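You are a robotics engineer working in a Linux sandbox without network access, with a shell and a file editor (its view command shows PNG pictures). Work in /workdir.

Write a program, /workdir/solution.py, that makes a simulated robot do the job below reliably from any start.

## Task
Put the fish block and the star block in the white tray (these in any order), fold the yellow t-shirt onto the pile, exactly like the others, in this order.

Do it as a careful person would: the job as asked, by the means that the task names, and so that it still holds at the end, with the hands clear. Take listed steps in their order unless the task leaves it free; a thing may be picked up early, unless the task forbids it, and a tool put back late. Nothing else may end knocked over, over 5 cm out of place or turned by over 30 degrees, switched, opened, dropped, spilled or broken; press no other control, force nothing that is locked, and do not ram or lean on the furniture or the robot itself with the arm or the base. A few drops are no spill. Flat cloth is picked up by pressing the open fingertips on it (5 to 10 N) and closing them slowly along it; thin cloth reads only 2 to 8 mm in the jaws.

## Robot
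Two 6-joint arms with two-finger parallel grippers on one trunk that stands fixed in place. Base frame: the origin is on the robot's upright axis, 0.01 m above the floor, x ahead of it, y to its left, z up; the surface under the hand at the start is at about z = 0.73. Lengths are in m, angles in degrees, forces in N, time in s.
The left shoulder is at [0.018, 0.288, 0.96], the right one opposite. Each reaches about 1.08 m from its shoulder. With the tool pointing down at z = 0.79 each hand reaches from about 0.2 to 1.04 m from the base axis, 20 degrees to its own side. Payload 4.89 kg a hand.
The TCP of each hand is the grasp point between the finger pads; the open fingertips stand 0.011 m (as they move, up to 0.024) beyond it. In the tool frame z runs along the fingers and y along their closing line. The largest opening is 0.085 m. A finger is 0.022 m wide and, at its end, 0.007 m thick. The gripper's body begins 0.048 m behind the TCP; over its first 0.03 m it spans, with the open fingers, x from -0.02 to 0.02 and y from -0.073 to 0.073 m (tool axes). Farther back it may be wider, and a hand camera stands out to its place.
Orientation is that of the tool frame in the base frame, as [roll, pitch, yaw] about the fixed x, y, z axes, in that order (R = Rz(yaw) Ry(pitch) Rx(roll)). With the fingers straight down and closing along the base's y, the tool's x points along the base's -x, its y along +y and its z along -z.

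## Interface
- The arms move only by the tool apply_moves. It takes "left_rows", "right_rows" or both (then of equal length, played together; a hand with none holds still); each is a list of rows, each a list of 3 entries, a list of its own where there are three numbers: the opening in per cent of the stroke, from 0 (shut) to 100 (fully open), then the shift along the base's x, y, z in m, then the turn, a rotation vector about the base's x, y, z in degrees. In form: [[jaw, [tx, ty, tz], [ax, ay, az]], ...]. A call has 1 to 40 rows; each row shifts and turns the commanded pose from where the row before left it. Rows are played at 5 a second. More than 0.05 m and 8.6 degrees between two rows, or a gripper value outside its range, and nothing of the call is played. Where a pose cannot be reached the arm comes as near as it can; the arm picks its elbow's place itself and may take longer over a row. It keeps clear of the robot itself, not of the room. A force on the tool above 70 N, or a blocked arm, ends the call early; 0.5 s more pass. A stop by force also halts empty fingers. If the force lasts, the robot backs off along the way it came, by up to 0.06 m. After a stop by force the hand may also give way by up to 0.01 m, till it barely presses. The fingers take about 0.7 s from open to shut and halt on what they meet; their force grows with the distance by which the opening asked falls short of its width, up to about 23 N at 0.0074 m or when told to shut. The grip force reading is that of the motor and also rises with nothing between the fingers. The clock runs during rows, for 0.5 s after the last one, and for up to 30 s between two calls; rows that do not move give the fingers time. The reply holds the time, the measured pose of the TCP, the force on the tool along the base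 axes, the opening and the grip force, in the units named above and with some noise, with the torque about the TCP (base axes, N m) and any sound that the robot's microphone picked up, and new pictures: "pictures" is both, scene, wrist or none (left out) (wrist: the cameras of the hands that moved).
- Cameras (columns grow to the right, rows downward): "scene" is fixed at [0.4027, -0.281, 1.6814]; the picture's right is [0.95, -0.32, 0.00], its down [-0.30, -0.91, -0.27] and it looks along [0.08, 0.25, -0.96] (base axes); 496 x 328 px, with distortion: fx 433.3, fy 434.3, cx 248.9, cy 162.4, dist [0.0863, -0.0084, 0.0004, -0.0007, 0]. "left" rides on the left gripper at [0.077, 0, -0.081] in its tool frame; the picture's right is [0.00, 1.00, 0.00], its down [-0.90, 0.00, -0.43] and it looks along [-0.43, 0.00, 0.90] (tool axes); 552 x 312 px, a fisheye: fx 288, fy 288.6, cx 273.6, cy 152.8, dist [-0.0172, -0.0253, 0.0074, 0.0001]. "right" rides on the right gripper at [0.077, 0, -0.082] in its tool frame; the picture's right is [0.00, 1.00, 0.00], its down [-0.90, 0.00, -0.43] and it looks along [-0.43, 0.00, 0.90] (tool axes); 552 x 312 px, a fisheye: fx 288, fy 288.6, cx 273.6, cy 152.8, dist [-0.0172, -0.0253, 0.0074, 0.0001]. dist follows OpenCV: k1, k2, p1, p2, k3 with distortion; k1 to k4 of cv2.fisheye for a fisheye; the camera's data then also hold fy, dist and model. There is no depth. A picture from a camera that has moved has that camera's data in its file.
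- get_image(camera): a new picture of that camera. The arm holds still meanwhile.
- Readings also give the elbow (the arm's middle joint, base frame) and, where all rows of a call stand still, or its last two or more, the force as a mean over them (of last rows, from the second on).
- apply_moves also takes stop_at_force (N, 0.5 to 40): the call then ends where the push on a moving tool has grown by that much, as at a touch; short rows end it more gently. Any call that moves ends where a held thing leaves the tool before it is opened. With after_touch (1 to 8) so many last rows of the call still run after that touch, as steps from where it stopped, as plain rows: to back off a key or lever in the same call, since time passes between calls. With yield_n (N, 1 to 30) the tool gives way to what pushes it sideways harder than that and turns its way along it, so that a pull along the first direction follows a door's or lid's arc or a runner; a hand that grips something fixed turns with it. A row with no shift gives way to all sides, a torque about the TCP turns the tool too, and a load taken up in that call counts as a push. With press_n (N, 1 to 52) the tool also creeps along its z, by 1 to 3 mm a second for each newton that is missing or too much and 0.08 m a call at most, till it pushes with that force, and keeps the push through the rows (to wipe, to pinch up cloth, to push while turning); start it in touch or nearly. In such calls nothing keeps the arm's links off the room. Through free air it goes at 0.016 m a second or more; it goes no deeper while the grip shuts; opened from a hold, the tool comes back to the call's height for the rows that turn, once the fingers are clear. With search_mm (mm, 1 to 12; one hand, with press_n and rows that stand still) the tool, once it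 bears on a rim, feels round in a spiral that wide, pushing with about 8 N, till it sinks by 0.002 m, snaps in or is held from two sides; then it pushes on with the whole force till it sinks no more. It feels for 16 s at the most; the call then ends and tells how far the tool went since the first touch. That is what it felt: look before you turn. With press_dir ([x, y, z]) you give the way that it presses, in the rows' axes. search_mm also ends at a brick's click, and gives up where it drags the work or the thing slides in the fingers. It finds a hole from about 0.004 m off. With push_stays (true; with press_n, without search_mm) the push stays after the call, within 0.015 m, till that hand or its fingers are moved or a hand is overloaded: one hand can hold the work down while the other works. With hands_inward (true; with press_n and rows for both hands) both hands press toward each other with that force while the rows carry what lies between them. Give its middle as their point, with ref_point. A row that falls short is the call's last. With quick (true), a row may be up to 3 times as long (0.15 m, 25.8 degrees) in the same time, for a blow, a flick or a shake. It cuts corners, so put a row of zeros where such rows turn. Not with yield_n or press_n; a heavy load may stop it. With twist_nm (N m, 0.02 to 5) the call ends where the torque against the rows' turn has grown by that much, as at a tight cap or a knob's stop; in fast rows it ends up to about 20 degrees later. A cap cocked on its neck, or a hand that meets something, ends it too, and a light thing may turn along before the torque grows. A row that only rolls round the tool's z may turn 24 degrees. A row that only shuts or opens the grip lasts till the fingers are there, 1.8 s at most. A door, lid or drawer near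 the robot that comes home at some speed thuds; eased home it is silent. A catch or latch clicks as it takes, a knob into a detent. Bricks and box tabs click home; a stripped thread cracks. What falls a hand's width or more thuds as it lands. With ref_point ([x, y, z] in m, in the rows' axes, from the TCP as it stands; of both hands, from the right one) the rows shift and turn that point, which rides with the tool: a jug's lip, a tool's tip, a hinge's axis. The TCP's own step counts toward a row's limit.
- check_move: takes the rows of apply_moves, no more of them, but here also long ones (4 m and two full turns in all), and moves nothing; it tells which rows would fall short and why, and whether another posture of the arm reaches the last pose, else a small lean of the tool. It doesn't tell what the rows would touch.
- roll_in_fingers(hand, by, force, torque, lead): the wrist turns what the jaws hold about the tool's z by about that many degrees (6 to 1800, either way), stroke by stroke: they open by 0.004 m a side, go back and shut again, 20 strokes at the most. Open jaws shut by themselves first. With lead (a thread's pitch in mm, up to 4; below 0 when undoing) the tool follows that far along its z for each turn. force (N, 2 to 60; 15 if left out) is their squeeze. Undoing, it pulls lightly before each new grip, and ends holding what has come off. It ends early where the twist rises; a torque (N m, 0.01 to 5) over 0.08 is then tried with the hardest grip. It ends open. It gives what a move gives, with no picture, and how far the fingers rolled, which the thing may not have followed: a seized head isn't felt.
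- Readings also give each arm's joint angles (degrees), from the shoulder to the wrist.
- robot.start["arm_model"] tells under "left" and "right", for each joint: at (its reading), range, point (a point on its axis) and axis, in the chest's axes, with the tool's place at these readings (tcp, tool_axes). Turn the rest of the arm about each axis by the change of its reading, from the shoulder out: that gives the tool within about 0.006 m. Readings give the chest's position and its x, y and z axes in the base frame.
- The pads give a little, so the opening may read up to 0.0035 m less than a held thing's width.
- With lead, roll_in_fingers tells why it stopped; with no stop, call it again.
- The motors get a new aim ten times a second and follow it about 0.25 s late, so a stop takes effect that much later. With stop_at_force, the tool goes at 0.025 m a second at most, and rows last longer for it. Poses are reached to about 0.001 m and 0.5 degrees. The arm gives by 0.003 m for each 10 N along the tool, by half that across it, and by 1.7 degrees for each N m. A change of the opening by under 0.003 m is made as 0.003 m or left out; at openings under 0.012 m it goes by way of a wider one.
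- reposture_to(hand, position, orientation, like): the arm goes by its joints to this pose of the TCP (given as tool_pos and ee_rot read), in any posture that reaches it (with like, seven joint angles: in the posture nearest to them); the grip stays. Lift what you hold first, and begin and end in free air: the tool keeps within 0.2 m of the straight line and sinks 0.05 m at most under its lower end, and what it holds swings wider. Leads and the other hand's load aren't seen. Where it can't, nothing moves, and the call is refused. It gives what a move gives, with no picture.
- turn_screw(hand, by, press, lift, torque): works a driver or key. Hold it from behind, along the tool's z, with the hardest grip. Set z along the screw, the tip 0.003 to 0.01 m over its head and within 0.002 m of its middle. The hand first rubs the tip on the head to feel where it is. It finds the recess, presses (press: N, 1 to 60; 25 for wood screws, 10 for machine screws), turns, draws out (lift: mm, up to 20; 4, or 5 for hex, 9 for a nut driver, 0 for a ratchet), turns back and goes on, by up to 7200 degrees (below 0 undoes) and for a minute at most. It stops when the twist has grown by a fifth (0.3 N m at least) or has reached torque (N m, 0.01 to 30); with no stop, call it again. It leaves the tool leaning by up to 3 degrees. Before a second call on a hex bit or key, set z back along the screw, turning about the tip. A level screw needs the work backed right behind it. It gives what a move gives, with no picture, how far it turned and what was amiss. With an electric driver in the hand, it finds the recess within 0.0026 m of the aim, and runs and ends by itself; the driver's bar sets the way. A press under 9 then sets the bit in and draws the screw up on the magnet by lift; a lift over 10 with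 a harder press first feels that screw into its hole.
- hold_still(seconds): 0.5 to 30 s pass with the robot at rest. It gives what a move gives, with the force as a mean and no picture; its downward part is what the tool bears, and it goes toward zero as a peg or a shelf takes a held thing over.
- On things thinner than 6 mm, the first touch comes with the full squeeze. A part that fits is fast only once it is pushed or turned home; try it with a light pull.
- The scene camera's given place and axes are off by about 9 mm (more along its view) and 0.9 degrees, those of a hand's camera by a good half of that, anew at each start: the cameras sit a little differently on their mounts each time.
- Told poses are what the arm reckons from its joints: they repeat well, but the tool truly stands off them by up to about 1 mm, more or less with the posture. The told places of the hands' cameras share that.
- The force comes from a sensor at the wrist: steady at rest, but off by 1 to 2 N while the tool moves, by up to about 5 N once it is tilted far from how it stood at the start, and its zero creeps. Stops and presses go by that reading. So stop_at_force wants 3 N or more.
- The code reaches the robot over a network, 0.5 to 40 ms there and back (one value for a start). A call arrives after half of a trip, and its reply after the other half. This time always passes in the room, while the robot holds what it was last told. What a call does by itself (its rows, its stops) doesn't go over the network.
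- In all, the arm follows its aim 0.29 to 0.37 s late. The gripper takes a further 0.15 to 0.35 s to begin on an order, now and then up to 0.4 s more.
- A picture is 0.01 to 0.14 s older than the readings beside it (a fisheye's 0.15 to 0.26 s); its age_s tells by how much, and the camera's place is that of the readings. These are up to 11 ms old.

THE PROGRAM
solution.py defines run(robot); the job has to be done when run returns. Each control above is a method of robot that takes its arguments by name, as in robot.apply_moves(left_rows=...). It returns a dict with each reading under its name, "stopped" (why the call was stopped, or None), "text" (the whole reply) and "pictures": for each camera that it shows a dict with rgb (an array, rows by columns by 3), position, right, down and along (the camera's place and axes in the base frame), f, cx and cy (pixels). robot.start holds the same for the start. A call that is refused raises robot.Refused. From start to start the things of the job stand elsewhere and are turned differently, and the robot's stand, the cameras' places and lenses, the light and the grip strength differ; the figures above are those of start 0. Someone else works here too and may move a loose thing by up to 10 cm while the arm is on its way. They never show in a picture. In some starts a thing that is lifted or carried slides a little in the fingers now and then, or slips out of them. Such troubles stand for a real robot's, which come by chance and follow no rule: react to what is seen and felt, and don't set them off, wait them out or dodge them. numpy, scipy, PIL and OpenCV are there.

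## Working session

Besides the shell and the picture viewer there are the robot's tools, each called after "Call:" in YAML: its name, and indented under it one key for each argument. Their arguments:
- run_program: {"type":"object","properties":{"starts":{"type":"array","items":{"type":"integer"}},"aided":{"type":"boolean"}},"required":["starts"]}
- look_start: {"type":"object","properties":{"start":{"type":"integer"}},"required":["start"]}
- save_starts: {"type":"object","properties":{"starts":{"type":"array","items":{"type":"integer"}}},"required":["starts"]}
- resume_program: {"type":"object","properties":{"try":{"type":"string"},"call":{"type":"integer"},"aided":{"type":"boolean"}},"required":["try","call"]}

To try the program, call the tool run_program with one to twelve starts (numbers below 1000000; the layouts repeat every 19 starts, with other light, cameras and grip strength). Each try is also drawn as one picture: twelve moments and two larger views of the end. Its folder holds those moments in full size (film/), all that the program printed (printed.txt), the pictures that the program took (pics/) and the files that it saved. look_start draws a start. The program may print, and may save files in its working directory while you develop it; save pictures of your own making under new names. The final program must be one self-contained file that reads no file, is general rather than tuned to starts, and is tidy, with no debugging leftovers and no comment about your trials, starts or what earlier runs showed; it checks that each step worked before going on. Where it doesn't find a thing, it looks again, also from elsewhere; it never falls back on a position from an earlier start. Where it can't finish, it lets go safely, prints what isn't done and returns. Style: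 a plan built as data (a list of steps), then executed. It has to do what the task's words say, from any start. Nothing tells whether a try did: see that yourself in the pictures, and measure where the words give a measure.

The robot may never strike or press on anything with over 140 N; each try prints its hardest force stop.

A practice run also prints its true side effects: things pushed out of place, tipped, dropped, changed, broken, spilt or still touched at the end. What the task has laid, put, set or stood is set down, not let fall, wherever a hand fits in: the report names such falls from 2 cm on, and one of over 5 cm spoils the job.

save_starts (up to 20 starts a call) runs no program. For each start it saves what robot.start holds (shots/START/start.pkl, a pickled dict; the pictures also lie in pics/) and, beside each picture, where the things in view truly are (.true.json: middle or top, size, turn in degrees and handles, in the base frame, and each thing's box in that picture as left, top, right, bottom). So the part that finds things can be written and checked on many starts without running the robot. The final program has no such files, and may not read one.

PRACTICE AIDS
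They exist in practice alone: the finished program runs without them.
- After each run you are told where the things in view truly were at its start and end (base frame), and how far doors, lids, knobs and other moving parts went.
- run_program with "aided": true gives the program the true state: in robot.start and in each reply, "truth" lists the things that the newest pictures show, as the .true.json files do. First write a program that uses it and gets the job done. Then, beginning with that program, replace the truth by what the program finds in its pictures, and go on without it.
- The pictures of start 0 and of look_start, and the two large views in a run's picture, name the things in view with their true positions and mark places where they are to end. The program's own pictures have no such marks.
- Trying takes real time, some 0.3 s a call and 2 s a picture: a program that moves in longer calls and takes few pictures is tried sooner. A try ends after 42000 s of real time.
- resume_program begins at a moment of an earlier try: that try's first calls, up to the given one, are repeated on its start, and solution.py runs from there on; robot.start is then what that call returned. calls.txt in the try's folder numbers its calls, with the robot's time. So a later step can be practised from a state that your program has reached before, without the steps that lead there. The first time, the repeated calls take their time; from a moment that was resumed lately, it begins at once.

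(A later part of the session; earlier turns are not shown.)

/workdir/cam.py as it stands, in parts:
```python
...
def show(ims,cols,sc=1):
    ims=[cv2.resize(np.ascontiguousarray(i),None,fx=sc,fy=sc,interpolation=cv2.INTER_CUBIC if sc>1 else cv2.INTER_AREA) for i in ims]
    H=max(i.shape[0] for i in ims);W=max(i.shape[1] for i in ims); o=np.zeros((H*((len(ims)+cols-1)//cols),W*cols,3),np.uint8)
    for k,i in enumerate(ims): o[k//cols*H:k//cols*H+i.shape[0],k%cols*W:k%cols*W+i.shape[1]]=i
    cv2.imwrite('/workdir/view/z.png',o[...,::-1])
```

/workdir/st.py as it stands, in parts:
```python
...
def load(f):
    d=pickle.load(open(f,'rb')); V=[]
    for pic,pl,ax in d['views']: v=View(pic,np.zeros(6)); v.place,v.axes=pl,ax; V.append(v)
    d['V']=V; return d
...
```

```bash
cd /workdir && cat src/c_plan.py
```

```text
# ---------------------------------------------------------------- strokes

FOLDED_WIDTH = 0.176
SLOTS = rectangle([0.086, 0.066])


def side_by_side(frame, z, across, path):
    """Parallel tracks at these distances across the frame, through (distance along it, height)."""
    return [[pose(frame.at([along, each]), z + up) for along, up in path] for each in across]


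def arch(start, end, z, rise, landing, rolls=(0.0, 0.0)):
    """A track that turns cloth over; rolls: by how many degrees the fingers point at the crease, first and last."""
    return [pose(start + (end - start) * (1 - np.cos(np.pi * share)) / 2,
                 z + landing * share + rise * length(end - start) / 2 * np.sin(np.pi * share),
                 unit(end - start) * (rolls[0] - share * sum(rolls)))
            for share in np.linspace(0.0, 1.0, 7)]


def drawing_out(cuff, place, z):
    """Draw one cuff of the crumpled shirt to another place."""
    return Stroke([arch(cuff, place, z, 0.5, 0.008)], [bearing(place - cuff) + np.array([45, 90, 135])])


def spreading(cuffs, work, z):
    """Lift the shirt by its cuffs, draw them apart and drape it face down."""
    start = Frame(cuffs.mean(0), bearing(cuffs[0] - cuffs[1]) - 90)
    turn, shift = wrap(work.angle - start.angle), work.at([0.32, 0.0]) - start.origin
    draping = side_by_side(work, z, (0.2125, -0.2125), [(0.32, 0.36), (0.32, 0.29), (0.18, 0.11), (0.04, 0.01)])
    tracks = []
    for side, cuff, drape in zip((1, -1), cuffs, np.array(draping)):
        inward = unit(start.origin - cuff)
        drape[:, YAW] = turn
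        swing = [pose(Frame(start.origin + share * shift, start.angle + share * turn).at([0.0, side * half]),
                      z + 0.38, yaw=share * turn) for share, half in ((0.15, 0.16), (0.45, 0.18), (0.75, 0.19))]
        tracks.append([pose(cuff, z, 15 * inward), pose(cuff - 0.025 * inward, z + 0.25, 15 * inward), *swing, *drape])
    tracks = np.array(tracks)
    tracks[:, 1:5, 0] += np.maximum(0.0, 0.31 - tracks[:, 1:5, 0].min(0))
    return Stroke(tracks, start.angle + np.array([[45, 60, 75, 90], [135, 150, 165, 180]]), speed=0.22)


def shaking_out(corners, work, z):
    """Hang the shirt from the corners of its hem and drape it again, collar first."""
    path = [(0.15, 0.2), (-0.02, 0.39), (0.01, 0.33), (0.17, 0.12), (0.34, 0.012)]
    tracks = [[pose(corner, z)] + drape for corner, drape in zip(corners, side_by_side(work, z, (0.13, -0.13), path))]
    return Stroke(tracks, [work.angle + 90] * 2, speed=0.2)


def side_holds(cloth, side):
    """Where to take the left (side 1) or the right edge (side -1): at the sleeve and at the hem."""
    return np.array([[along, cloth.edge(min(along, cloth.length - 0.03), side) - side * 0.004]
                     for along in (0.095, cloth.far_corner(side)[0] - 0.017)])


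def drawing_aside(cloth, way, z):
    """Slide the flat shirt this far to the left."""
    tracks = [[pose(cloth.frame.at(hold), z), pose(cloth.frame.at(hold + [0.0, way]), z + 0.006)]
              for hold in side_holds(cloth, np.sign(way))]
    return Stroke(tracks, [cloth.frame.angle + 90] * 2, speed=0.08)


def side_fold(cloth, side, crease, z, jaw=36.0):
    """Turn one side in along a crease this far from the frame's middle, the hem a little deeper.

    The pinch slides the shirt outward by half the opening, which the crease has to follow.
    """
    tracks = []
    for (along, across), taper in zip(side_holds(cloth, side), (0.0, 0.004)):
        end = 2 * side * (crease + 0.00036 * jaw - taper) - across
        tracks.append(arch(*cloth.frame.at([[along, across], [along, end]]), z + 0.002, 0.9, 0.007, (0.0, 32.0)))
    return Stroke(tracks, [cloth.frame.angle + 90] * 2, jaw=jaw)


def cross_fold(cloth, z, inset=0.019):
    """Bring the shoulders over onto the hem."""
    tracks = []
    for side in (1, -1):
        ends = [[inset, cloth.edge(0.05, side) - side * 0.02],
                [cloth.length - inset, side * (cloth.width(0.05) / 2 - 0.017)]]
        tracks.append(arch(*cloth.frame.at(ends), z + 0.004, 0.75, 0.012, (25.0, 25.0)))
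    return Stroke(tracks, [cloth.frame.angle + 90] * 2, speed=0.2)


def carrying(cloth, pile, z):
    """Lift the folded shirt by its crease, trail its collar onto the pile and lay the rest down behind it."""
    path = [(0.15, 0.03), (0.125, 0.1), (0.055, 0.11), (-0.01, 0.075), (-0.07, 0.016)]
    half = cloth.width(0.03) / 2 - 0.022
    tracks = np.array(side_by_side(pile, z + PILE_HEIGHT, (half, -half), path))
    tracks[..., TILT] = 15 * pile.axes[0]
    across = [cloth.edge(0.03, side) - side * 0.022 for side in (1, -1)]
    holds = [pose(cloth.frame.at([cloth.end(each, -1) + 0.012, each]), z + 0.004) for each in across]
    return Stroke([[hold, *track] for hold, track in zip(holds, tracks)], [cloth.frame.angle] * 2, speed=0.1, jaw=55.0)


def stowing(block, tray, others, z):
    """The hand's poses that take a block low over the rim to a free corner of the tray."""
    def room(points):
        return min(other.outside(BLOCK_SIDE, points).min() for other in others)

    def want(clearance, enough):
        return max(0.0, enough - clearance) + (clearance < 0.002)

    options = []
    for slot, closing, quarter in itertools.product(tray.at(SLOTS), (block.angle, block.angle + 90), (0, 90, -90)):
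        turn = wrap(tray.angle - closing, 90.0) + quarter
        taking = Frame(block.origin, closing).at(rectangle([0.082, 0.024], 3))
        leaving = Frame(slot, closing + turn).at(rectangle([0.072, 0.024], 3))
        on_table = tray.outside(WHITE_TRAY, taking).min() > 0.004
        cost = (2000 * want(room(slot + rectangle([0.046, 0.046], 3) @ tray.axes), 0.012)
                + 500 * (want(room(taking), 0.02) + want(room(leaving), 0.015))
                + 300 * max(0.0, 0.035 - room(np.linspace(block.origin, slot, 9)))
                + 20 * length(slot - block.origin) + abs(turn) / 50 + 4 * (not on_table))
        low = z + (0.006 if on_table else 0.014)
        floor = 0.0 if tray.outside(WHITE_TRAY, block.origin) < -0.02 else 0.004
        track = [pose(block.origin, low), pose(block.origin, low + 0.035), pose(slot, low + 0.035, yaw=turn),
                 pose(slot, low + floor, yaw=turn)]
        options += [(cost + effort, poses) for effort, poses in rigid_holds(altered(track, jaw=40.0), closing, z)]
    cost, poses = min(options, key=lambda option: option[0])
    if cost >= IMPOSSIBLE:
        raise Trouble("no hand can take the block to a free place in the tray")
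    return poses


def rigid_holds(track, closing, z):
    """For each hand, the cost and the poses of moving a rigid thing, the fingers' slant to it kept."""
    for hand in HANDS:
        tilts = within_reach(hand, track, stretch=0.811)[:, TILT]
        worst = length(tilts).argmax()
        slanted = track.copy()
        slanted[:, TILT] = length(tilts[worst]) * heading(bearing(tilts[worst]) + track[:, YAW] - track[worst, YAW])
        cost, poses = Stroke([slanted], [closing]).assigned(z, [hand])
        yield cost + length(tilts[worst]) ** 2 / 40, poses


# ---------------------------------------------------------------- room on the table

CREASE, DOCK_BEHIND_CREASE = 0.18, 0.15
WORK_OUTLINE = np.array([[along, side * across] for side in (1, -1) for along, across in
                         ((-0.02, 0.08), (0.04, 0.2), (0.14, 0.2), (0.26, 0.17), (0.39, 0.17), (0.39, 0.05))])
STOCK_GRIPS = [(end * 0.123, across, 0.0) for end in (1, -1) for across in (-0.078, 0.0, 0.078)]


@dataclass
class Tray:
    """A tray: where it belongs, where it is, and the places (x, y, closing) where its rim can be gripped."""
    size: np.ndarray
    home: Frame
    frame: Frame
    grips: list

    def outline(self):
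        return self.frame.at(rectangle(self.size, 6))


def free_grips(tray, blocks):
    """The places on the white tray's rim that have no block behind them."""
    (long, short), fractions = WHITE_TRAY / 2 - 0.002, (-0.6, -0.3, 0.0, 0.3, 0.6)
    grips = [grip for side in (1, -1) for each in fractions
             for grip in ((side * long, each * short, 0.0), (each * long, side * short, 90.0))]
    return [grip for grip in grips
            if all(block.outside(BLOCK_SIDE, tray.at(grip[:2])) > 0.024 for block in blocks)]


def arm_distances(points):
    return np.stack([length(points - ARM_AXIS[hand][XY]) for hand in HANDS], -1)


def tray_ways(table, tray, goal, obstacles):
    """Free ways for a tray to the goal, each as (cost, four rows of x, y, angle), the best first."""
    chance, count = np.random.default_rng(0), 1500
    start = np.r_[tray.frame.origin, tray.frame.angle]
    change = np.tile(np.r_[goal.origin - start[XY], wrap(goal.angle - start[2])], (count, 1, 1))
    if abs(change[0, 0, 2]) > 130:
        change[1::2, 0, 2] -= 360 * np.sign(change[0, 0, 2])
    shares = np.tile(np.linspace(0.0, 1.0, 4)[:, None], (count, 1, 3))
    shares[2:, 1:3, 2] = np.sort(np.clip(chance.uniform(-1, 2, (count - 2, 2)), 0, 1))
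    ways = start + shares * change
    ways[2:, 1:3, XY] += chance.normal(size=(count - 2, 2, 2)) * chance.uniform(0, 0.2, (count - 2, 1, 1))
    legs = np.diff(ways, axis=1)
    steps = ways[:, :-1, None] + np.linspace(0.0, 1.0, 8)[:, None] * legs[:, :, None]
    frames = Frame(steps[..., XY], steps[..., 2])
    room = np.minimum(frames.outside(tray.size, obstacles).min(-1),
                      table.margin(frames.at(rectangle(tray.size))).min(-1) + 0.01)
    grips = frames.at(np.array(tray.grips)[:, XY])
    reach = (arm_distances(grips) + (grips[..., :1] < 0.3)).max(2).min((-1, -2))
    travel, turn = length(legs[..., XY]), abs(legs[..., 2])
    costs = (travel + (travel + turn / 400) * 150 * np.maximum(0.04 - room, 0).mean(-1)
             + np.maximum(reach - 0.9, 0) * (turn / 10 + 3 * travel)).sum(-1)
    tightest = min(0.012, room[0, 0, 0] - 0.002, room[0, -1, -1] - 0.002)
    free = np.flatnonzero((room.min((1, 2)) > tightest) & (reach.max(-1) < 1.075))
    return [(costs[k], ways[k]) for k in free[costs[free].argsort()[:6]]]


def along_way(way):
    """Frames at short steps along a way."""
    steps = np.concatenate([way[:1]] + [np.linspace(a, b, 7)[1:] for a, b in zip(way, way[1:])])
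    return Frame(steps[:, XY], steps[:, 2])


def dragging(table, tray, goal, obstacles):
    """The hand's poses that slide a tray as far toward the goal as one grip on its rim allows."""
    for _, way in tray_ways(table, tray, goal, obstacles):
        for count in (4, 3, 2):
            frames, options = along_way(way[:count]), []
            for *place, closing in tray.grips:
                track = np.array([pose(point, table.z + 0.0055, yaw=angle - way[0, 2])
                                  for point, angle in zip(frames.at([place])[:, 0], frames.angle)])
                options += rigid_holds(track, way[0, 2] + closing, table.z)
            cost, poses = min(options, key=lambda option: option[0])
            far_out = arm_distances(frames.at(np.array(tray.grips)[:, XY])).min((1, 2)).max() > 0.92
            if cost < (IMPOSSIBLE if count == 2 or far_out and np.ptp(frames.angle) < 12 else 12):
                return poses
    raise Trouble("a tray is out of reach, or its way is not free")


@dataclass
class Workplace:
    """The frame that the shirt is spread in, and how far it is then drawn to the left."""
    frame: Frame
    draw: float

    @property
    def first_side(self):
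        return 1 if self.draw > 0 else -1

    def outline(self):
        return self.frame.at(np.r_[WORK_OUTLINE, rectangle(STOCK_TRAY, 3) + [CREASE - DOCK_BEHIND_CREASE, self.draw]])

    def dock(self):
        return Frame(self.frame.at([CREASE - DOCK_BEHIND_CREASE, self.draw]), self.frame.angle)

    def shape(self, first, width, across):
        return self.frame.at(rectangle([0.37 - first, width], 30) + [(0.37 + first) / 2, across])

    def effort(self, cuffs, z):
        """How awkward all the strokes are for a shirt that lies just as planned."""
        flat, drawn, strip, packet = [Cloth(self.shape(*each), self.frame.angle) for each in (
            (0.0, 0.33, 0.0), (0.0, 0.33, self.draw), (0.0, 0.17, self.draw), (CREASE, 0.17, self.draw))]
        strokes = [cross_fold(strip, z), carrying(packet, self.dock(), z),
                   side_fold(drawn, 1, FOLDED_WIDTH / 2, z), side_fold(drawn, -1, FOLDED_WIDTH / 2, z),
                   shaking_out(self.frame.at([[0.3, 0.13], [0.3, -0.13]]), self.frame, z),
                   spreading(cuffs, self.frame, z)]
        effort = 5.0 if self.draw else 0.0
        for stroke in strokes + ([drawing_aside(flat, self.draw, z)] if self.draw else []):
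            if effort < IMPOSSIBLE:
                effort += stroke.assigned(z)[0]
        return effort


def likely_workplaces(table, stock):
    """Workplaces on the table, off the pile, and in easy reach of both hands."""
    places = np.stack(np.meshgrid(np.arange(0.3, 1.0, 0.02), np.arange(-0.7, 0.7, 0.02)), -1).reshape(-1, 2)
    found = []
    for angle, draw in itertools.product(np.arange(-180.0, 180.0, 15.0), (-0.08, -0.04, 0.0, 0.04, 0.08)):
        work = Workplace(Frame(places, np.full(len(places), angle)), draw)
        outline, side = work.outline(), work.first_side
        room = np.minimum(table.margin(outline), stock.frame.outside(stock.size, outline) - 0.02).min(-1)
        cost = 0.5 * np.maximum(0.045 - room, 0) + IMPOSSIBLE * (room < 0.015) + 0.1 * abs(draw)
        for pair in map(work.frame.at, (
                ((-0.04, draw + 0.07), (-0.04, draw - 0.07)), ((0.35, draw + 0.07), (0.35, draw - 0.07)),
                ((0.1, side * 0.18), (0.35, side * 0.14)), ((0.1, draw - side * 0.17), (0.35, draw - side * 0.13)))):
            strain = np.maximum(abs(arm_distances(pair) - 0.6) - 0.18, 0) ** 2
            cost += np.minimum(strain[:, 0, 0] + strain[:, 1, 1], strain[:, 0, 1] + strain[:, 1, 0])
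            cost += IMPOSSIBLE * (pair[..., 0].min(-1) < 0.33)
        found.append((cost.min(), Workplace(Frame(places[cost.argmin()], angle), draw)))
    return [work for cost, work in sorted(found, key=lambda each: each[0])[:50] if cost < IMPOSSIBLE]


def parking(table, white, busy, obstacles):
    """The cost and the frame of the nearest place that keeps the white tray off the busy points."""
    if white.frame.outside(white.size, busy).min() > 0.045:
        return 0.0, white.frame
    places = table.patch.points[::6, ::6].reshape(-1, 2)
    places = places[(table.margin(places) > 0.09) & (places[:, 0] > 0.3)]
    frames = Frame(places, np.full(len(places), white.frame.angle))
    room = np.minimum(frames.outside(white.size, np.r_[busy, obstacles]).min(-1),
                      table.margin(frames.at(rectangle(white.size))).min(-1) + 0.02)
    costs = (length(places - white.frame.origin) + 15 * np.maximum(0.07 - room, 0) + IMPOSSIBLE * (room < 0.03)
             + 10 * np.maximum(arm_distances(places).min(-1) - 0.85, 0))
    for k in costs.argsort()[:4]:
        place = Frame(places[k], white.frame.angle)
        for cost, _ in tray_ways(table, white, place, obstacles):
            return 0.3 + costs[k] + cost, place
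    return IMPOSSIBLE, None


def arrangement(table, white, stock, heap, cuffs):
    """The workplace for the shirt, and the place for the white tray meanwhile."""
    efforts = [(work.effort(cuffs, table.z), work) for work in likely_workplaces(table, stock)]
    best = (IMPOSSIBLE, None, None)
    for effort, work in sorted(efforts, key=lambda each: each[0])[:14]:
        if effort + 8 >= best[0]:
            break
        ways = tray_ways(table, stock, work.dock(), work.shape(CREASE, 0.2, work.draw)[::5])
        outline = work.outline()
        busy = [outline, (outline + outline.mean(0)) / 2]
        busy += [along_way(way).at(rectangle(stock.size, 3)).reshape(-1, 2) for _, way in ways[:1]]
        cost, place = parking(table, white, np.concatenate(busy), np.r_[heap, stock.outline()])
        total = effort + 10 * (cost + (ways[0][0] if ways else 40.0))
        if total < best[0]:
            best = (total, work, place)
    if best[1] is None:
        raise Trouble("there is no room on the table where both hands can fold")
    return best[1:]


def reachable_cuffs(cuffs):
    """The cuffs' places; one that its hand cannot get at is drawn out toward that hand."""
    distances = arm_distances(cuffs)
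    hands = HANDS if distances.diagonal().max() < distances[::-1].diagonal().max() + 0.03 else HANDS[::-1]
    inward = [ARM_AXIS[hand][XY] for hand in hands] - cuffs
    sleeves = bearing(cuffs - cuffs[::-1])
    ways = heading(sleeves + np.clip(wrap(bearing(inward) - sleeves), -45, 45))
    gains = np.maximum((ways * unit(inward)).sum(-1), 0.5)
    return cuffs + ways * np.where(length(inward) > 1.01, (length(inward) - 0.975) / gains, 0.0)[:, None]
```

```bash
cd /workdir && cat src/d_job.py src/x_dev.py src/g1.py mk.sh
```

```text
# ---------------------------------------------------------------- the job

ANY_TWIST = np.arange(-150.0, 151.0, 30.0)
TRIES = 4


class Job:
    """What is known of the table and the things on it, and the skills that work on them."""

    def __init__(self, robot):
        self.robot = robot
        self.arms = Arms(robot)
        self.mounts = {hand: np.zeros(6) for hand in HANDS}
        self.z = 0.74
        self.table = self.white = self.stock = self.work = self.cloth = self.heap = self.pile = None
        self.blocks = {}

    def out_of_way(self, hand, places):
        """A pose for the other hand that leaves these places to this one."""
        out = np.clip((INWARD[hand] * np.array(places)[:, 1]).max() + 0.42, 0.4, 0.95)
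        return {OTHER[hand]: self.arms.rest_pose(OTHER[hand], self.z + 0.2, out)}

    # ------------------------------------------------------------ looking

    def snap(self, hand):
        return View(self.robot.get_image(camera=hand)["pictures"][hand], self.mounts[hand])

    def look(self, place, height, aims=(-10.0,), hands=HANDS, twists=ANY_TWIST):
        """Views of a place from above, with the other hand out of the way."""
        target, views = np.r_[place, self.z], []
        options = {hand: viewing_poses(hand, self.arms.now[hand], target, height, aims, twists) for hand in hands}
        hand = min(options, key=lambda hand: options[hand][0])
        for stand in options[hand][1]:
            self.arms.go({hand: stand, **self.out_of_way(hand, [place, stand[XY]])}, self.z + 0.12, wait=2)
            views.append(self.snap(hand))
        return views

    def seek(self, what, finder, place, height, aims=(-10.0,)):
        """What the finder makes of views of a place; where it finds nothing, of higher and turned ones."""
        for higher, twists in ((0.0, ANY_TWIST), (0.06, (60.0, 90.0)), (0.12, (-60.0, -90.0))):
            views = self.look(place, height + higher, aims, twists=twists)
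            found = finder(views) if views else None
            if found is not None:
                return found
        raise Trouble(f"{what} is not to be found")

    def overview(self, out=0.33):
        views = []
        for x, tilt in ((0.5, -22.0), (0.62, 6.0), (0.74, 32.0)):
            self.arms.go({hand: pose((x, -out * INWARD[hand]), self.z + 0.55, (tilt, 0.0), jaw=100.0)
                          for hand in HANDS}, self.z + 0.15, wait=2)
            views += [self.snap(hand) for hand in HANDS]
        return views

    def see_white_tray(self):
        """Find the white tray and the blocks in and round it; gives the names of those that are seen."""
        def finder(views):
            frame = find_tray(views, self.table, self.white.frame.origin, WHITE_TRAY, 0.12)
            return frame and (frame, {name: find_block(views, self.table, name, frame.origin) for name in self.blocks})

        frame, blocks = self.seek("the white tray", finder, self.white.frame.origin, 0.3)
        self.white.frame = Frame(frame.origin, self.white.frame.angle + wrap(frame.angle - self.white.frame.angle, 180))
        seen = {name: block for name, block in blocks.items() if block}
        self.blocks.update(seen)
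        self.white.grips = free_grips(self.white.frame, self.blocks.values())
        return list(seen)

    def see_block(self, name):
        for _ in range(2):
            near = self.blocks[name].origin
            try:
                self.blocks[name] = self.seek("it", lambda views: find_block(views, self.table, name, near), near, 0.24)
                return self.blocks[name]
            except Trouble:
                self.blocks[name] = find_block(self.overview(), self.table, name) or self.blocks[name]
        raise Trouble(f"the {name} block is not to be found")

    def see_pile(self, near):
        return self.seek("the pile", lambda views: find_pile(views, self.table, near), near, 0.36, (0.0, -20.0))

    def see_stock_tray(self):
        last = self.stock.frame
        frame = self.seek("the pile's tray", lambda views: find_tray(views, self.table, last.origin, STOCK_TRAY, 0.1),
                          last.origin, 0.36, (0.0, -20.0))
        self.stock.frame = Frame(frame.origin, last.angle + wrap(frame.angle - last.angle, 180.0))

    def see_shirt(self, near, up, height, aims=(-10.0,)):
        return self.seek("the shirt", lambda views: find_cloth(views, near, self.z + up), near, height, aims)

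    def see_flat(self, up, guides=(0.5, 0.5)):
        points = self.see_shirt(self.work.frame.at([0.18, self.work.draw / 2]), up, 0.46, (2.0, -22.0))
        self.cloth = Cloth(points, self.work.frame.angle, guides)
        return self.cloth

    # ------------------------------------------------------------ getting to know the table

    def survey(self):
        for out in (0.33, 0.18, 0.5):
            views = self.overview(out)
            self.table = Table(views, self.z)
            self.blocks = {name: find_block(views, self.table, name) for name in BLOCK_COLOURS}
            shirts = find_yellow_things(views, self.table)
            if shirts and all(self.blocks.values()):
                self.pile, self.heap = shirts
                return
        raise Trouble("the blocks and the shirts are not all to be seen")

    def feel_table(self):
        places = self.table.patch.points[::4, ::4].reshape(-1, 2)
        things = np.array([self.pile, self.heap] + [block.origin for block in self.blocks.values()])
        room = np.minimum(length(places[:, None] - things).min(-1) - 0.2, self.table.margin(places) - 0.04)
        spot = places[(np.minimum(room, 0.05) - 0.1 * abs(arm_distances(places).min(-1) - 0.55)
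                       - (places[:, 0] < 0.35)).argmax()]
        hand = HANDS[arm_distances(spot).argmin()]
        self.arms.go({hand: pose(spot, self.z + 0.04, yaw=bearing(spot - ARM_AXIS[hand][XY]))}, self.z + 0.1, 0.15)
        if self.arms.move([self.arms.here([hand], -0.08)], speed=0.02, stop_at_force=4):
            raise Trouble("the table is not to be felt")
        self.arms.move([{**self.arms.here([hand]), "rows": 6}], press_n=3)
        self.z = self.table.z = self.arms.now[hand][Z]

    def calibrate_cameras(self):
        for _ in range(3):
            places = {name: block.origin for name, block in self.blocks.items()}
            middle = np.mean(list(places.values()), 0)
            views = {hand: [view for height, aim, twist in ((0.26, -10, -70), (0.4, -6, 0), (0.24, -10, 70), (0.33, -14, 140))
                            for view in self.look(middle, height, [aim], [hand], [twist * INWARD[hand]])]
                     for hand in HANDS}
            mounts, worst = calibrate(views, places, self.z)
            self.blocks = {name: find_block(views["right"], self.table, name, place) or self.blocks[name]
                           for name, place in places.items()}
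            if worst < 4:
                self.mounts = mounts
                return
        raise Trouble("the cameras' views do not agree")

    def note_trays(self):
        try:
            frame, _ = self.see_pile(self.pile)
        except Trouble:
            self.pile, self.heap = self.heap, self.pile
            frame, _ = self.see_pile(self.pile)
        self.stock = Tray(STOCK_TRAY, frame, frame, STOCK_GRIPS)
        near = self.blocks["boat"].origin
        frame = self.seek("the white tray", lambda views: find_tray(views, self.table, near, WHITE_TRAY, 0.1), near, 0.36)
        self.white = Tray(WHITE_TRAY, frame, frame, [])

    # ------------------------------------------------------------ blocks and trays

    def is_stowed(self, name, slack=0.02):
        """Whether the block lies inside the rim, and near a corner so that it leaves room."""
        block, tray = self.blocks[name], self.white.frame
        return (tray.outside(WHITE_TRAY, block.at(rectangle(BLOCK_SIDE))).max() < -0.001
                and length(tray.at(SLOTS) - block.origin).min() < slack)

    def stow(self, name):
        for _ in range(2 * TRIES):
            if name in self.see_white_tray() and self.is_stowed(name):
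                return
            block = self.see_block(name)
            others = [other for other in self.blocks.values() if other is not block]
            (hand, track), = stowing(block, self.white.frame, others, self.z).items()
            if self.grasp(hand, track, 78.0, BLOCK_SIDE):
                if self.arms.move(stations({hand: track[1:3]}), speed=0.15):
                    self.arms.move([{hand: track[3]}], stop_at_force=5)
                self.blocks[name] = Frame(self.arms.now[hand][XY], self.white.frame.angle)
                self.arms.let_go([hand], 66.0, 0.07)
        raise Trouble(f"the {name} block does not stay in the fingers or the tray")

    def grasp(self, hand, track, wide, thickness):
        """Feel down round something this thick and shut the fingers; where that fails, draw back."""
        arms, stand = self.arms, track[0]
        arms.go({hand: altered(stand, 0.042, wide), **self.out_of_way(hand, track)}, self.z + 0.11, 0.15)
        arms.move([{hand: altered(stand, 0.0, wide)}], stop_at_force=5)
        if arms.now[hand][Z] < stand[Z] + 0.003:
            arms.move([{hand: stand}, {"rows": 4}])
            if -0.004 < arms.width(hand) - thickness < 0.005 and arms.width(hand) > 0.0015:
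                return True
        arms.let_go([hand], wide, 0.07)
        return False

    def slide(self, tray, see, goal, obstacles, tolerance):
        """Slide a tray to the goal by its rim; see() finds it anew; tolerance: in place and in angle."""
        for _ in range(2 * TRIES):
            see()
            misses = length(tray.frame.origin - goal.origin), abs(wrap(tray.frame.angle - goal.angle))
            if np.less(misses, tolerance).all():
                return
            (hand, track), = dragging(self.table, tray, goal, obstacles).items()
            if self.grasp(hand, track, 21.0, 0.0045):
                self.arms.move(stations({hand: track[1:]}), speed=0.14, spin=30.0)
                end = self.arms.now[hand]
                moved = Frame(end[XY], tray.frame.angle + end[YAW] - track[0, YAW])
                tray.frame = Frame(moved.at(-tray.frame.local(track[0, XY])), moved.angle)
                self.arms.let_go([hand], 17.0, 0.08)
        raise Trouble("a tray does not go where it should")

    def make_room(self):
        points = self.see_shirt(self.heap, 0.01, 0.42)
        self.heap, heap = points.mean(0), hull(points)
        self.work, place = arrangement(self.table, self.white, self.stock, heap, reachable_cuffs(find_cuffs(points)))
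        self.slide(self.white, self.see_white_tray, place, np.r_[heap, self.stock.outline()], (0.015, 10))

    def fetch_pile(self):
        dock = Frame(self.cloth.frame.at([-DOCK_BEHIND_CREASE, 0.0]), self.cloth.frame.angle)
        self.slide(self.stock, self.see_stock_tray, dock, np.r_[hull(self.cloth.points), self.white.outline()], (0.012, 4))

    def slide_home(self, tray, see, other):
        if tray and other and tray.frame is not tray.home:
            obstacles = other.outline() if self.cloth is None else np.r_[other.outline(), hull(self.cloth.points)]
            self.slide(tray, see, tray.home, obstacles, (0.02, 12))

    def return_pile(self):
        self.slide_home(self.stock, self.see_stock_tray, self.white)

    def return_white_tray(self):
        self.slide_home(self.white, self.see_white_tray, self.stock)

    # ------------------------------------------------------------ the shirt

    def handle_cloth(self, stroke):
        """Pinch the cloth, lead it along the stroke and let go; tells whether it stayed in the fingers."""
        arms, tracks = self.arms, stroke.assigned(self.z)[1]
        if tracks is None:
            raise Trouble("the hands cannot get at the shirt")
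        ready = {hand: altered(track[0], 0.005, stroke.jaw) for hand, track in tracks.items()}
        arms.go({**self.out_of_way(*next(iter(tracks.items()))), **ready}, self.z + 0.11, 0.12)
        arms.pinch(tracks)
        held = all(arms.width(hand) > 0.0012 for hand in tracks)
        if held:
            arms.follow(stations(tracks)[1:], stroke.speed)
        arms.let_go(tracks, 35.0, 0.05)
        return held

    def spread(self):
        points = self.see_shirt(self.heap, 0.01, 0.42)
        cuffs = find_cuffs(points)
        for _ in range(TRIES + 1):
            places, directions = reachable_cuffs(cuffs), bearing(cuffs - points.mean(0))
            far = length(places - cuffs).argmax()
            if length(places - cuffs)[far] > 0:
                if not self.handle_cloth(drawing_out(cuffs[far], places[far], self.z)):
                    places = cuffs
            elif self.handle_cloth(spreading(cuffs, self.work.frame, self.z)):
                cloth = self.see_flat(0.004)
                if cloth.shows_hem():
                    return
                points, cuffs = cloth.points, find_cuffs(cloth.points)
                continue
            points = self.see_shirt(places.mean(0), 0.01, 0.42, (2.0, -22.0))
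            cuffs = tips_toward(points, directions - directions[far] + bearing(places[far] - points.mean(0)))
        raise Trouble("the shirt does not open by its sleeves")

    def flatten(self):
        for _ in range(TRIES):
            corners = [self.cloth.far_corner(side) - [0.012, side * 0.012] for side in (1, -1)]
            self.handle_cloth(shaking_out(self.cloth.frame.at(corners), self.work.frame, self.z))
            if self.see_flat(0.004).is_flat():
                return
        raise Trouble("the shirt does not come flat")

    def draw_aside(self):
        for _ in range(TRIES):
            way = self.work.draw - self.work.frame.local(self.cloth.points.mean(0))[1]
            if not self.work.draw or abs(way) < 0.02:
                return
            self.handle_cloth(drawing_aside(self.cloth, way, self.z))
            if not self.see_flat(0.004).is_flat():
                self.flatten()
        raise Trouble("the shirt does not slide")

    def fold_side(self, first):
        """Fold about the shirt's middle; the second side makes up for half of what the first one missed."""
        side = self.work.first_side if first else -self.work.first_side
        folded = (1.0, 0.0) if self.work.first_side > 0 else (0.0, 1.0)
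        for jaw in (36.0, 44.0, 52.0, 60.0):
            near, far = [side * self.cloth.body_edge(each) for each in (side, -side)]
            crease = near - (SHIRT_WIDTH - FOLDED_WIDTH) / 2
            crease = (near + far + FOLDED_WIDTH) / 2 if first else (crease + far + FOLDED_WIDTH) / 2
            held = self.handle_cloth(side_fold(self.cloth, side, crease, self.z, jaw))
            cloth = self.see_flat(0.006, folded if first == held else (0.5, 0.5))
            if held and abs(cloth.body_edge(1) - cloth.body_edge(-1) - (crease - far)) < 0.028:
                return
        raise Trouble("a side of the shirt does not fold in")

    def fold_across(self):
        for inset in (0.019, 0.022, 0.025, 0.028):
            if self.handle_cloth(cross_fold(self.cloth, self.z, inset)):
                self.cloth = Cloth(self.see_shirt(self.cloth.frame.at([0.29, 0.0]), 0.012, 0.36), self.cloth.frame.angle)
                if self.cloth.length < PILE[0] + 0.03:
                    return
            self.see_flat(0.006)
        raise Trouble("the shirt does not fold across")

    def stack(self):
        _, pile = self.see_pile(self.stock.frame.origin)
        for _ in range(TRIES):
            if self.handle_cloth(carrying(self.cloth, pile, self.z)):
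                self.cloth = None
                self.see_shirt(pile.origin, PILE_HEIGHT + 0.01, 0.4, (0.0, -20.0))
                return
        raise Trouble("the folded shirt does not stay in the fingers")

    def clear_hands(self):
        self.arms.go({hand: altered(self.arms.rest_pose(hand, self.z + 0.3, 0.42), jaw=100.0) for hand in HANDS},
                     self.z + 0.15)


# ---------------------------------------------------------------- the plan

@dataclass
class Step:
    what: str
    skill: object
    arguments: tuple = ()
    always: bool = False


PLAN = [
    Step("look over the table", Job.survey),
    Step("feel the table's height", Job.feel_table),
    Step("calibrate the hand cameras", Job.calibrate_cameras),
    Step("note where the trays stand", Job.note_trays),
    Step("put the fish block in the white tray", Job.stow, ("fish",)),
    Step("put the star block in the white tray", Job.stow, ("star",)),
    Step("make room for folding", Job.make_room),
    Step("spread the shirt", Job.spread),
    Step("lay the shirt flat", Job.flatten),
    Step("slide the shirt within easy reach", Job.draw_aside),
    Step("fold the first side in", Job.fold_side, (True,)),
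    Step("fold the second side in", Job.fold_side, (False,)),
    Step("fold the shirt across", Job.fold_across),
    Step("slide the pile near", Job.fetch_pile),
    Step("lay the shirt on the pile", Job.stack),
    Step("slide the pile back", Job.return_pile, always=True),
    Step("slide the white tray back", Job.return_white_tray, always=True),
    Step("take the hands away", Job.clear_hands, always=True),
]


def run(robot):
    job, going = Job(robot), True
    for step in PLAN:
        if not (going or step.always):
            print(f"Not done: {step.what}.")
            continue
        try:
            step.skill(job, *step.arguments)
        except (Trouble, robot.Refused) as trouble:
            print(f"Not done: {step.what}: {trouble}.")
            going = False

# ---- development only
import time, os, pickle
np.set_printoptions(precision=3,suppress=True,linewidth=200)
START=int(os.getcwd().split('start')[-1].split('_')[0]) if 'start' in os.getcwd() else 0
def log(*a):
    with open('log.txt','a') as f: print(*a,file=f)
class Spy:
    def __init__(s,r):
        s.r=r; s.start=r.start; s.Refused=r.Refused; s.T={}; s.n=0; s.note(r.start)
    def note(s,r):
        for t in sorted(r.get('truth',[]) or [],key=lambda t:t.get('centre',[0,0,0])[2]): s.T[t['name']]=t
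    def __getattr__(s,name):
        def call(**k):
            t0=time.time(); r=getattr(s.r,name)(**k); s.n+=1; s.note(r)
            if name=='apply_moves':
                hs=[h for h in HANDS if h+'_rows' in k]
                log(f"#{s.n} t={r['t']:.1f} real {time.time()-t0:.0f}",*[x for x in k if 'rows' not in x],*[f"{h[0]} {np.array(r[h+'_tool_pos'])} F {r[h+'_contact_force']} w {r[h+'_width']}" for h in hs])
                odd=[l[:200] for l in r['text'].split('\n') if not l.startswith(('t:','left_','right_','chest','left joints','right joints','pictures','stops so far'))]
                if odd: log('ODD',odd)
            if name=='get_image': log(f'#{s.n} picture',k['camera'])
            return r
        return call
STEP=['']
def _wrap(cls,name,after):
    f=getattr(cls,name)
    def g(s,*a,**k):
        r=f(s,*a,**k); after(s,r,*a); return r
    setattr(cls,name,g)
def _look(s,r,*a): s.last=r
def _shirt(s,r,*a):
    s.k=getattr(s,'k',0)+1
    pickle.dump(dict(step=STEP[0],views=[(v.picture,v.place,v.axes) for v in s.last],points=r.astype('f4'),z=s.z,up=a[1],T=dict(s.robot.T),n=s.robot.n,mounts=s.mounts,
        work=s.work and (s.work.frame.origin,s.work.frame.angle,s.work.draw),table=(s.table.normals,s.table.offsets),blocks={n:(b.origin,b.angle) for n,b in s.blocks.items()},
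        trays=[(t.home.origin,t.home.angle,t.frame.origin,t.frame.angle) for t in (s.white,s.stock)]),open('c%02d.pkl'%s.k,'wb'))
_wrap(Job,'look',_look); _wrap(Job,'see_shirt',_shirt)
_wrap(Job,'feel_table',lambda s,r:log('INFO z',round(s.z,4),s.robot.T.get('fish block',{}).get('foot_top_z')))
_wrap(Job,'make_room',lambda s,r:log('INFO work',s.work))
_wrap(Job,'see_flat',lambda s,r,*a:log('INFO flat L %.3f A %.3f'%(r.length,r.area),np.array([r.width(a) for a in (.015,.05,.1,.2,.3,.35)]),'ang %.1f'%wrap(r.frame.angle-s.work.frame.angle)))
_wrap(Arms,'pinch',lambda s,r,h:log('INFO pinch',*[f'{k[0]} w {s.width(k)} tilt {length(s.now[k][TILT]):.0f}' for k in h]))
def _step(st):
    f=getattr(Job,st.skill.__name__)
    def g(job,*a):
        STEP[0]=st.what; log('STEP',st.what,'cpu %.0f'%time.process_time()); f(job,*a)
    st.skill=g
for st in PLAN: _step(st)
_run=run
def run(robot): _run(Spy(robot))

def run(robot):
    r=Spy(robot); J=Job(r); T=r.T; P=lambda V:[v.picture for v in V]; D={}
    D['survey']=P(J.overview()); J.z=T['fish block']['foot_top_z'][0]; at=lambda n:np.array(T[n].get('centre',T[n].get('top'))[:2])
    W=pickle.load(open('/workdir/worlds.pkl','rb')); D['stand']=k=min((j for j in W if j%19==START%19),key=lambda j:length(W[j]['white'][0]-at('white tray')))
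    mid=np.mean([W[k][n][0] for n in BLOCK_COLOURS],0)
    for h in HANDS:
        D[h]=d={}
        d['cal']=P([v for H,aim,tw in((0.26,-10,-70),(0.4,-6,0),(0.24,-10,70),(0.33,-14,140)) for v in J.look(mid,H,[aim],[h],[tw*INWARD[h]])])
        d['tray']=P(J.look(at('white tray'),.3,hands=[h])); d['heap']=P(J.look(at('yellow t-shirt'),.42,hands=[h]))
    D['pile']=P(J.look(W[k]['stock'][0],.36,(0.,-20.))); D['pilehand']=h=min(HANDS,key=lambda h:length(J.arms.now[h][XY]-D['pile'][0]['position'][:2]))
    D['pt']=[t for t in r.get_image(camera=h)['truth'] if t['name'][:4] in('fold','stoc')]; D['truth']=T
    pickle.dump(D,open('G.pkl','wb'))
#!/bin/bash
# mk.sh [extra dev files]
cd /workdir; cat src/a_arm.py src/b_see.py src/c_plan.py src/d_job.py src/x_dev.py "$@" > solution.py
```

```bash
cd /workdir && cat t2.py lib.py cam.py ed.py; cat fake.py; cat lg.sh
```

```text
from lib import *
from multiprocessing import Pool
def one(i):
    d=D(i); T=d['truth']; z=T['fish block']['foot_top_z'][0]; t0=time.time()
    V=[View(p,np.zeros(6)) for h,p in d['survey']]; table=Table(V,z)
    B={n:find_block(V,table,n) for n in BLOCK_COLOURS}; o=[i]+[err(B[n],T[n+' block'],90)[:4] for n in B]
    Y=find_yellow_things(V,table); o+=[Y and int(1000*length(Y[1]-T['yellow t-shirt']['centre'][:2]))]
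    C={h:[View(p,np.zeros(6)) for p in d['cal'][h]] for h in HANDS}
    M,w=calibrate(C,{n:np.array(T[n+' block']['centre'][:2])+.005 for n in B},z)
    o+=['| w %.1f'%(w)]
    for h in HANDS: o+=[err(find_block(C[h][1:2]+C[h][3:],table,n,np.array(T[n+' block']['centre'][:2])),T[n+' block'],90) for n in ('fish','star')]
    h,P=d['tray']; o+=['| tray',err(find_tray([View(P[0],M[h])],table,np.array(T['boat block']['centre'][:2]),WHITE_TRAY,.08),T['white tray'],180)]
    if 'pile' in d:
        h,P=d['pile']; V=[View(p,M[h]) for p in P]; pt=sorted(d['pt'],key=lambda t:-t['centre'][2]); g=np.array(pt[0]['centre'][:2])+.015
        a,b=find_pile(V,table,g); o+=['| pile',err(a,pt[-1],360),1000*b.local(pt[0]['centre'][:2])]
    return o+['%.1fs'%(time.time()-t0)],(M,z)
R=Pool(2).map(one,DS)
for o,_ in R: print(*o)
pickle.dump({i:r[1] for i,r in zip(DS,R)},open('cal.pkl','wb'))
from cam import *
import time
for f in ('a_arm','b_see','c_plan'): exec(open(f'/workdir/src/{f}.py').read())
np.set_printoptions(precision=1,suppress=True,linewidth=220)
def err(F,t,per):
    if F is None: return 'None'
    p=np.array(t.get('centre',t.get('top'))[:2]); return '%4.1f/%4.1f'%(1000*length(F.origin-p),wrap(F.angle-t['yaw'],per))
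import numpy as np, cv2, pickle, json, glob
def project(pic,P):
    d=np.asarray(P,float)-np.asarray(pic['position'])
    x,y,z=d@np.asarray(pic['right']),d@np.asarray(pic['down']),d@np.asarray(pic['along'])
    k=pic['dist']
    if pic['model']=='fisheye':
        r=np.hypot(x,y)+1e-9; th=np.arctan2(r,z); t2=th*th
        s=th*(1+t2*(k[0]+t2*(k[1]+t2*(k[2]+t2*k[3]))))/r
        u,v=x*s,y*s; ok=th<1.15
    else:
        ok=z>0.05; z=np.where(ok,z,1); a,b=x/z,y/z; r2=a*a+b*b; ok=ok&(r2<1.5)
        g=1+r2*(k[0]+r2*(k[1]+r2*k[4]))
        u=a*g+2*k[2]*a*b+k[3]*(r2+2*a*a); v=b*g+k[2]*(r2+2*b*b)+2*k[3]*a*b
    u=u*pic['f']+pic['cx']; v=v*pic['fy']+pic['cy']
    h,w=pic['rgb'].shape[:2]
    return u,v,ok&(u>=0)&(v>=0)&(u<=w-1)&(v<=h-1)
def ortho(pic,z,x0,x1,y0,y1,res):
    xs=np.arange(x1,x0,-res); ys=np.arange(y1,y0,-res)
    X,Y=np.meshgrid(xs,ys,indexing='ij')
    u,v,ok=project(pic,np.stack([X,Y,np.full_like(X,z)],-1))
    im=cv2.remap(pic['rgb'],u.astype('f4'),v.astype('f4'),cv2.INTER_CUBIC)
    im[~ok]=0
    return im,ok
def start(i): return pickle.load(open(f'/workdir/shots/{i}/start.pkl','rb'))
def truth(i):
    th={}
    for f in glob.glob(f'/workdir/shots/{i}/pics/*.true.json'):
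        for t in json.load(open(f))['things']: th[t['name']]=t
    return th
def loadpic(p):
    d=json.load(open(p[:-4]+'.json')); d['rgb']=cv2.imread(p)[...,::-1].copy()
    for k in('position','right','down','along','dist'): d[k]=np.array(d[k])
    return d
def survey(i): return pickle.load(open(f'/workdir/runs/00{6 if i<10 else 7}_start{i}/survey.pkl','rb'))
def D(i): return pickle.load(open(glob.glob(f'/workdir/runs/0[12][019]_start{i}/D.pkl')[0],'rb'))
DS=[i for i in range(19,38) if i not in(26,28)]
def show(ims,cols,sc=1):
    ims=[cv2.resize(np.ascontiguousarray(i),None,fx=sc,fy=sc,interpolation=cv2.INTER_CUBIC if sc>1 else cv2.INTER_AREA) for i in ims]
    H=max(i.shape[0] for i in ims);W=max(i.shape[1] for i in ims); o=np.zeros((H*((len(ims)+cols-1)//cols),W*cols,3),np.uint8)
    for k,i in enumerate(ims): o[k//cols*H:k//cols*H+i.shape[0],k%cols*W:k%cols*W+i.shape[1]]=i
    cv2.imwrite('/workdir/view/z.png',o[...,::-1])
A,B,C,D=['/workdir/src/%s.py'%x for x in('a_arm','b_see','c_plan','d_job')]
def sub(f,a,b):
    s=open(f).read(); assert s.count(a)==1,(f,s.count(a),a); open(f,'w').write(s.replace(a,b))
def span(f,a,b,new):
    s=open(f).read(); i=s.index(a); j=s.index(b,i+1); open(f,'w').write(s[:i]+new+s[j:])
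# dry run of solution.py against a kinematic stand-in with stubbed perception: fake.py [stands]
import sys,os,pickle,numpy as np,io,contextlib,traceback
from scipy.spatial.transform import Rotation as Rot
from multiprocessing import Pool
sys.path.insert(0,'/workdir'); import cam,cv2
W=pickle.load(open('/workdir/worlds.pkl','rb'))
def one(i):
    os.makedirs(f'/tmp/dry_start{i}',exist_ok=True); os.chdir(f'/tmp/dry_start{i}'); open('log.txt','w')
    import solution as S
    w={n:S.Frame(*v) for n,v in W[i].items()}; tb=S.Table.__new__(S.Table); tb.z=.74; T=w['table']; J=[]; worst=[1,0]
    tb.patch=S.Patch(S.Frame(np.array([0.7, 0.0]), 0.0), 1.25, 0.005); tb.normals=S.heading(T.angle+np.arange(4)*90.); tb.offsets=tb.normals@T.origin-[0,0,1.2,.81]
    class Fake:
        class Refused(Exception): pass
        def __init__(s): s.start=cam.start(i if os.path.exists(f'/workdir/shots/{i}') else 5); s.s=dict(s.start); s.s['text']='t: 0'
        def apply_moves(s,**k):
            s.s['stopped']=None; Q={}
            for h in S.HANDS:
                p=np.array(s.s[h+'_tool_pos']); R=Rot.from_euler('xyz',s.s[h+'_ee_rot'],degrees=True); m=3 if k.get('quick') else 1; Q[h]=[]
                for j,d,r in k.get(h+'_rows',[]):
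                    assert np.linalg.norm(d)<=.05*m and np.linalg.norm(r)<=8.6*m,(d,r)
                    p=p+d; R=Rot.from_rotvec(r,degrees=True)*R; n=len(k[h+'_rows']); s.s[h+'_width']={40:.046,0:.004}.get(j,j*.00085); Q[h].append(S.pose_of_tool(h,p,R.as_matrix(),j))
                    if 'stop_at_force' in k and Q[h][-1][2]<.7401: s.s['stopped']='force'; break
                Q[h]=np.array(Q[h] or [J[0].arms.now[h]])
                if not S.Posture(h,Q[h]).possible().all(): print('IMPOSSIBLE',S.STEP[0],h,S.Posture(h,Q[h]).stretch.max().round(3))
                s.s[h+'_tool_pos']=p.tolist(); s.s[h+'_ee_rot']=R.as_euler('xyz',degrees=True).tolist()
            if S.arm_gap(Q).min()<.004: print('GAP %.3f'%S.arm_gap(Q).min(),S.STEP[0],S.arm_gap(Q).argmin(),n)
            worst[0]=min(worst[0],S.arm_gap(Q).min()); s.s['t']+=.5+n/5; worst[1]=s.s['t']; return dict(s.s)
    S._wrap(S.Job,'__init__',lambda s,r,*a:J.append(s))
    class V: picture=place=axes=None
    S.Job.snap=lambda s,h:V(); S.Table=lambda *a:tb; S.find_block=lambda v,t,n,near=None:J[0].blocks.get(n) or w[n]
    S.find_yellow_things=lambda *a:[w['stock'].origin,w['heap'].origin]; S.calibrate=lambda *a:(J[0].mounts,0)
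    cur=lambda n:(lambda F:S.Frame(F.origin,F.angle))(getattr(J[0],n).frame if getattr(J[0],n) else w[n])
    S.find_tray=lambda v,t,g,size,sp:cur('white' if size is S.WHITE_TRAY else 'stock'); S.find_pile=lambda *a:(cur('stock'),cur('stock'))
    G=S.Patch(S.Frame(np.zeros(2),0),.45,.0015).points.reshape(-1,2); a,l=G.T; done=[]
    S._wrap(S.Job,'handle_cloth',lambda s,r,k:len(k.tracks)>1 and done.append(S.STEP[0])); S.tips_toward=lambda p,c:S.reachable_cuffs(S.find_cuffs(p))
    def cloth(*x):
        if 'spread the shirt' not in done: return w['heap'].at(G[S.length(G)<np.interp(S.bearing(G),np.arange(0,360,10),S.HEAP_RADII,period=360)])
        k=J[0].work; s=k.first_side; m=(a>-.01+.4*np.maximum(abs(l)-.055,0))&(a<.365)&((abs(l)<.143)|(abs(l)<.183)&(a<.14)); d=k.draw
        m,d={'spread the shirt':((a>.04)&(a<.3)&((abs(l)<.143)|(abs(l)<.22)&(a<.1)),0),'lay the shirt flat':(m,0),'slide the shirt within easy reach':(m,d),'fold the first side in':(m&(s*l<.088),d+.018*s),
             'fold the second side in':(m&(abs(l)<.088),d)}.get(done[-1],((abs(l)<.088)&(a>.18)&(a<.375),d))
        return k.frame.at(G[m]+[0,d])
    S.find_cloth=cloth; out=io.StringIO()
    with contextlib.redirect_stdout(out):
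        try: S.run(Fake())
        except Exception: print(traceback.format_exc()[-700:])
    return '%d gap %.3f t %.0f '%(i,*worst)+' | '.join(x for x in out.getvalue().split('\n') if x and not(x.startswith('Not done') and x.count(':')==1))
if __name__=='__main__':
    with Pool(2,maxtasksperchild=1) as P:
        for o in P.imap(one,[int(a) for a in sys.argv[1:]] or list(W)): print(o)
#!/bin/bash
# lg.sh RUN starts: compact log of the shirt steps
r=$1; shift
for s in "$@"; do echo "== $s"; sed -n '/INFO work/,$p' runs/${r}_start$s/log.txt | grep -E "INFO|ODD|STEP" | grep -v "changed by as much" | sed -E 's/ cpu [0-9]+//; s/INFO //; s/Workplace\(frame=Frame\(origin=array//; s/np.float64//; s/ w 0\.0/ ./g; s/ tilt /@/g; s/0\./\./g; s/STEP (.*)/\n  [\1]/; s/ the / /g' | cut -c1-190 | tr '\n' ';' | sed 's/;;/\n/g' | grep -vE '^\s*\[[a-z ]*\];?$'; done
```

```bash
cd /workdir && cat >> cam.py <<'E'
GS=[301,83,327,46,376,39,40,54,45,374,14,300]
def G(i): return pickle.load(open(f'/workdir/runs/031_start{i}/G.pkl','rb'))
E
python -c "
from cam import *
ims=[]
for i in GS:
    g=G(i)
    for h in('left','right'):
        p=g[h]['tray'] or g[h]['cal']
        im=p[0]['rgb'].copy(); cv2.putText(im,f'{i}{h[0]}',(5,30),0,1,(255,0,0),2); ims.append(im)
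show(ims,4,.7)
"
```

```text
(no output)
```

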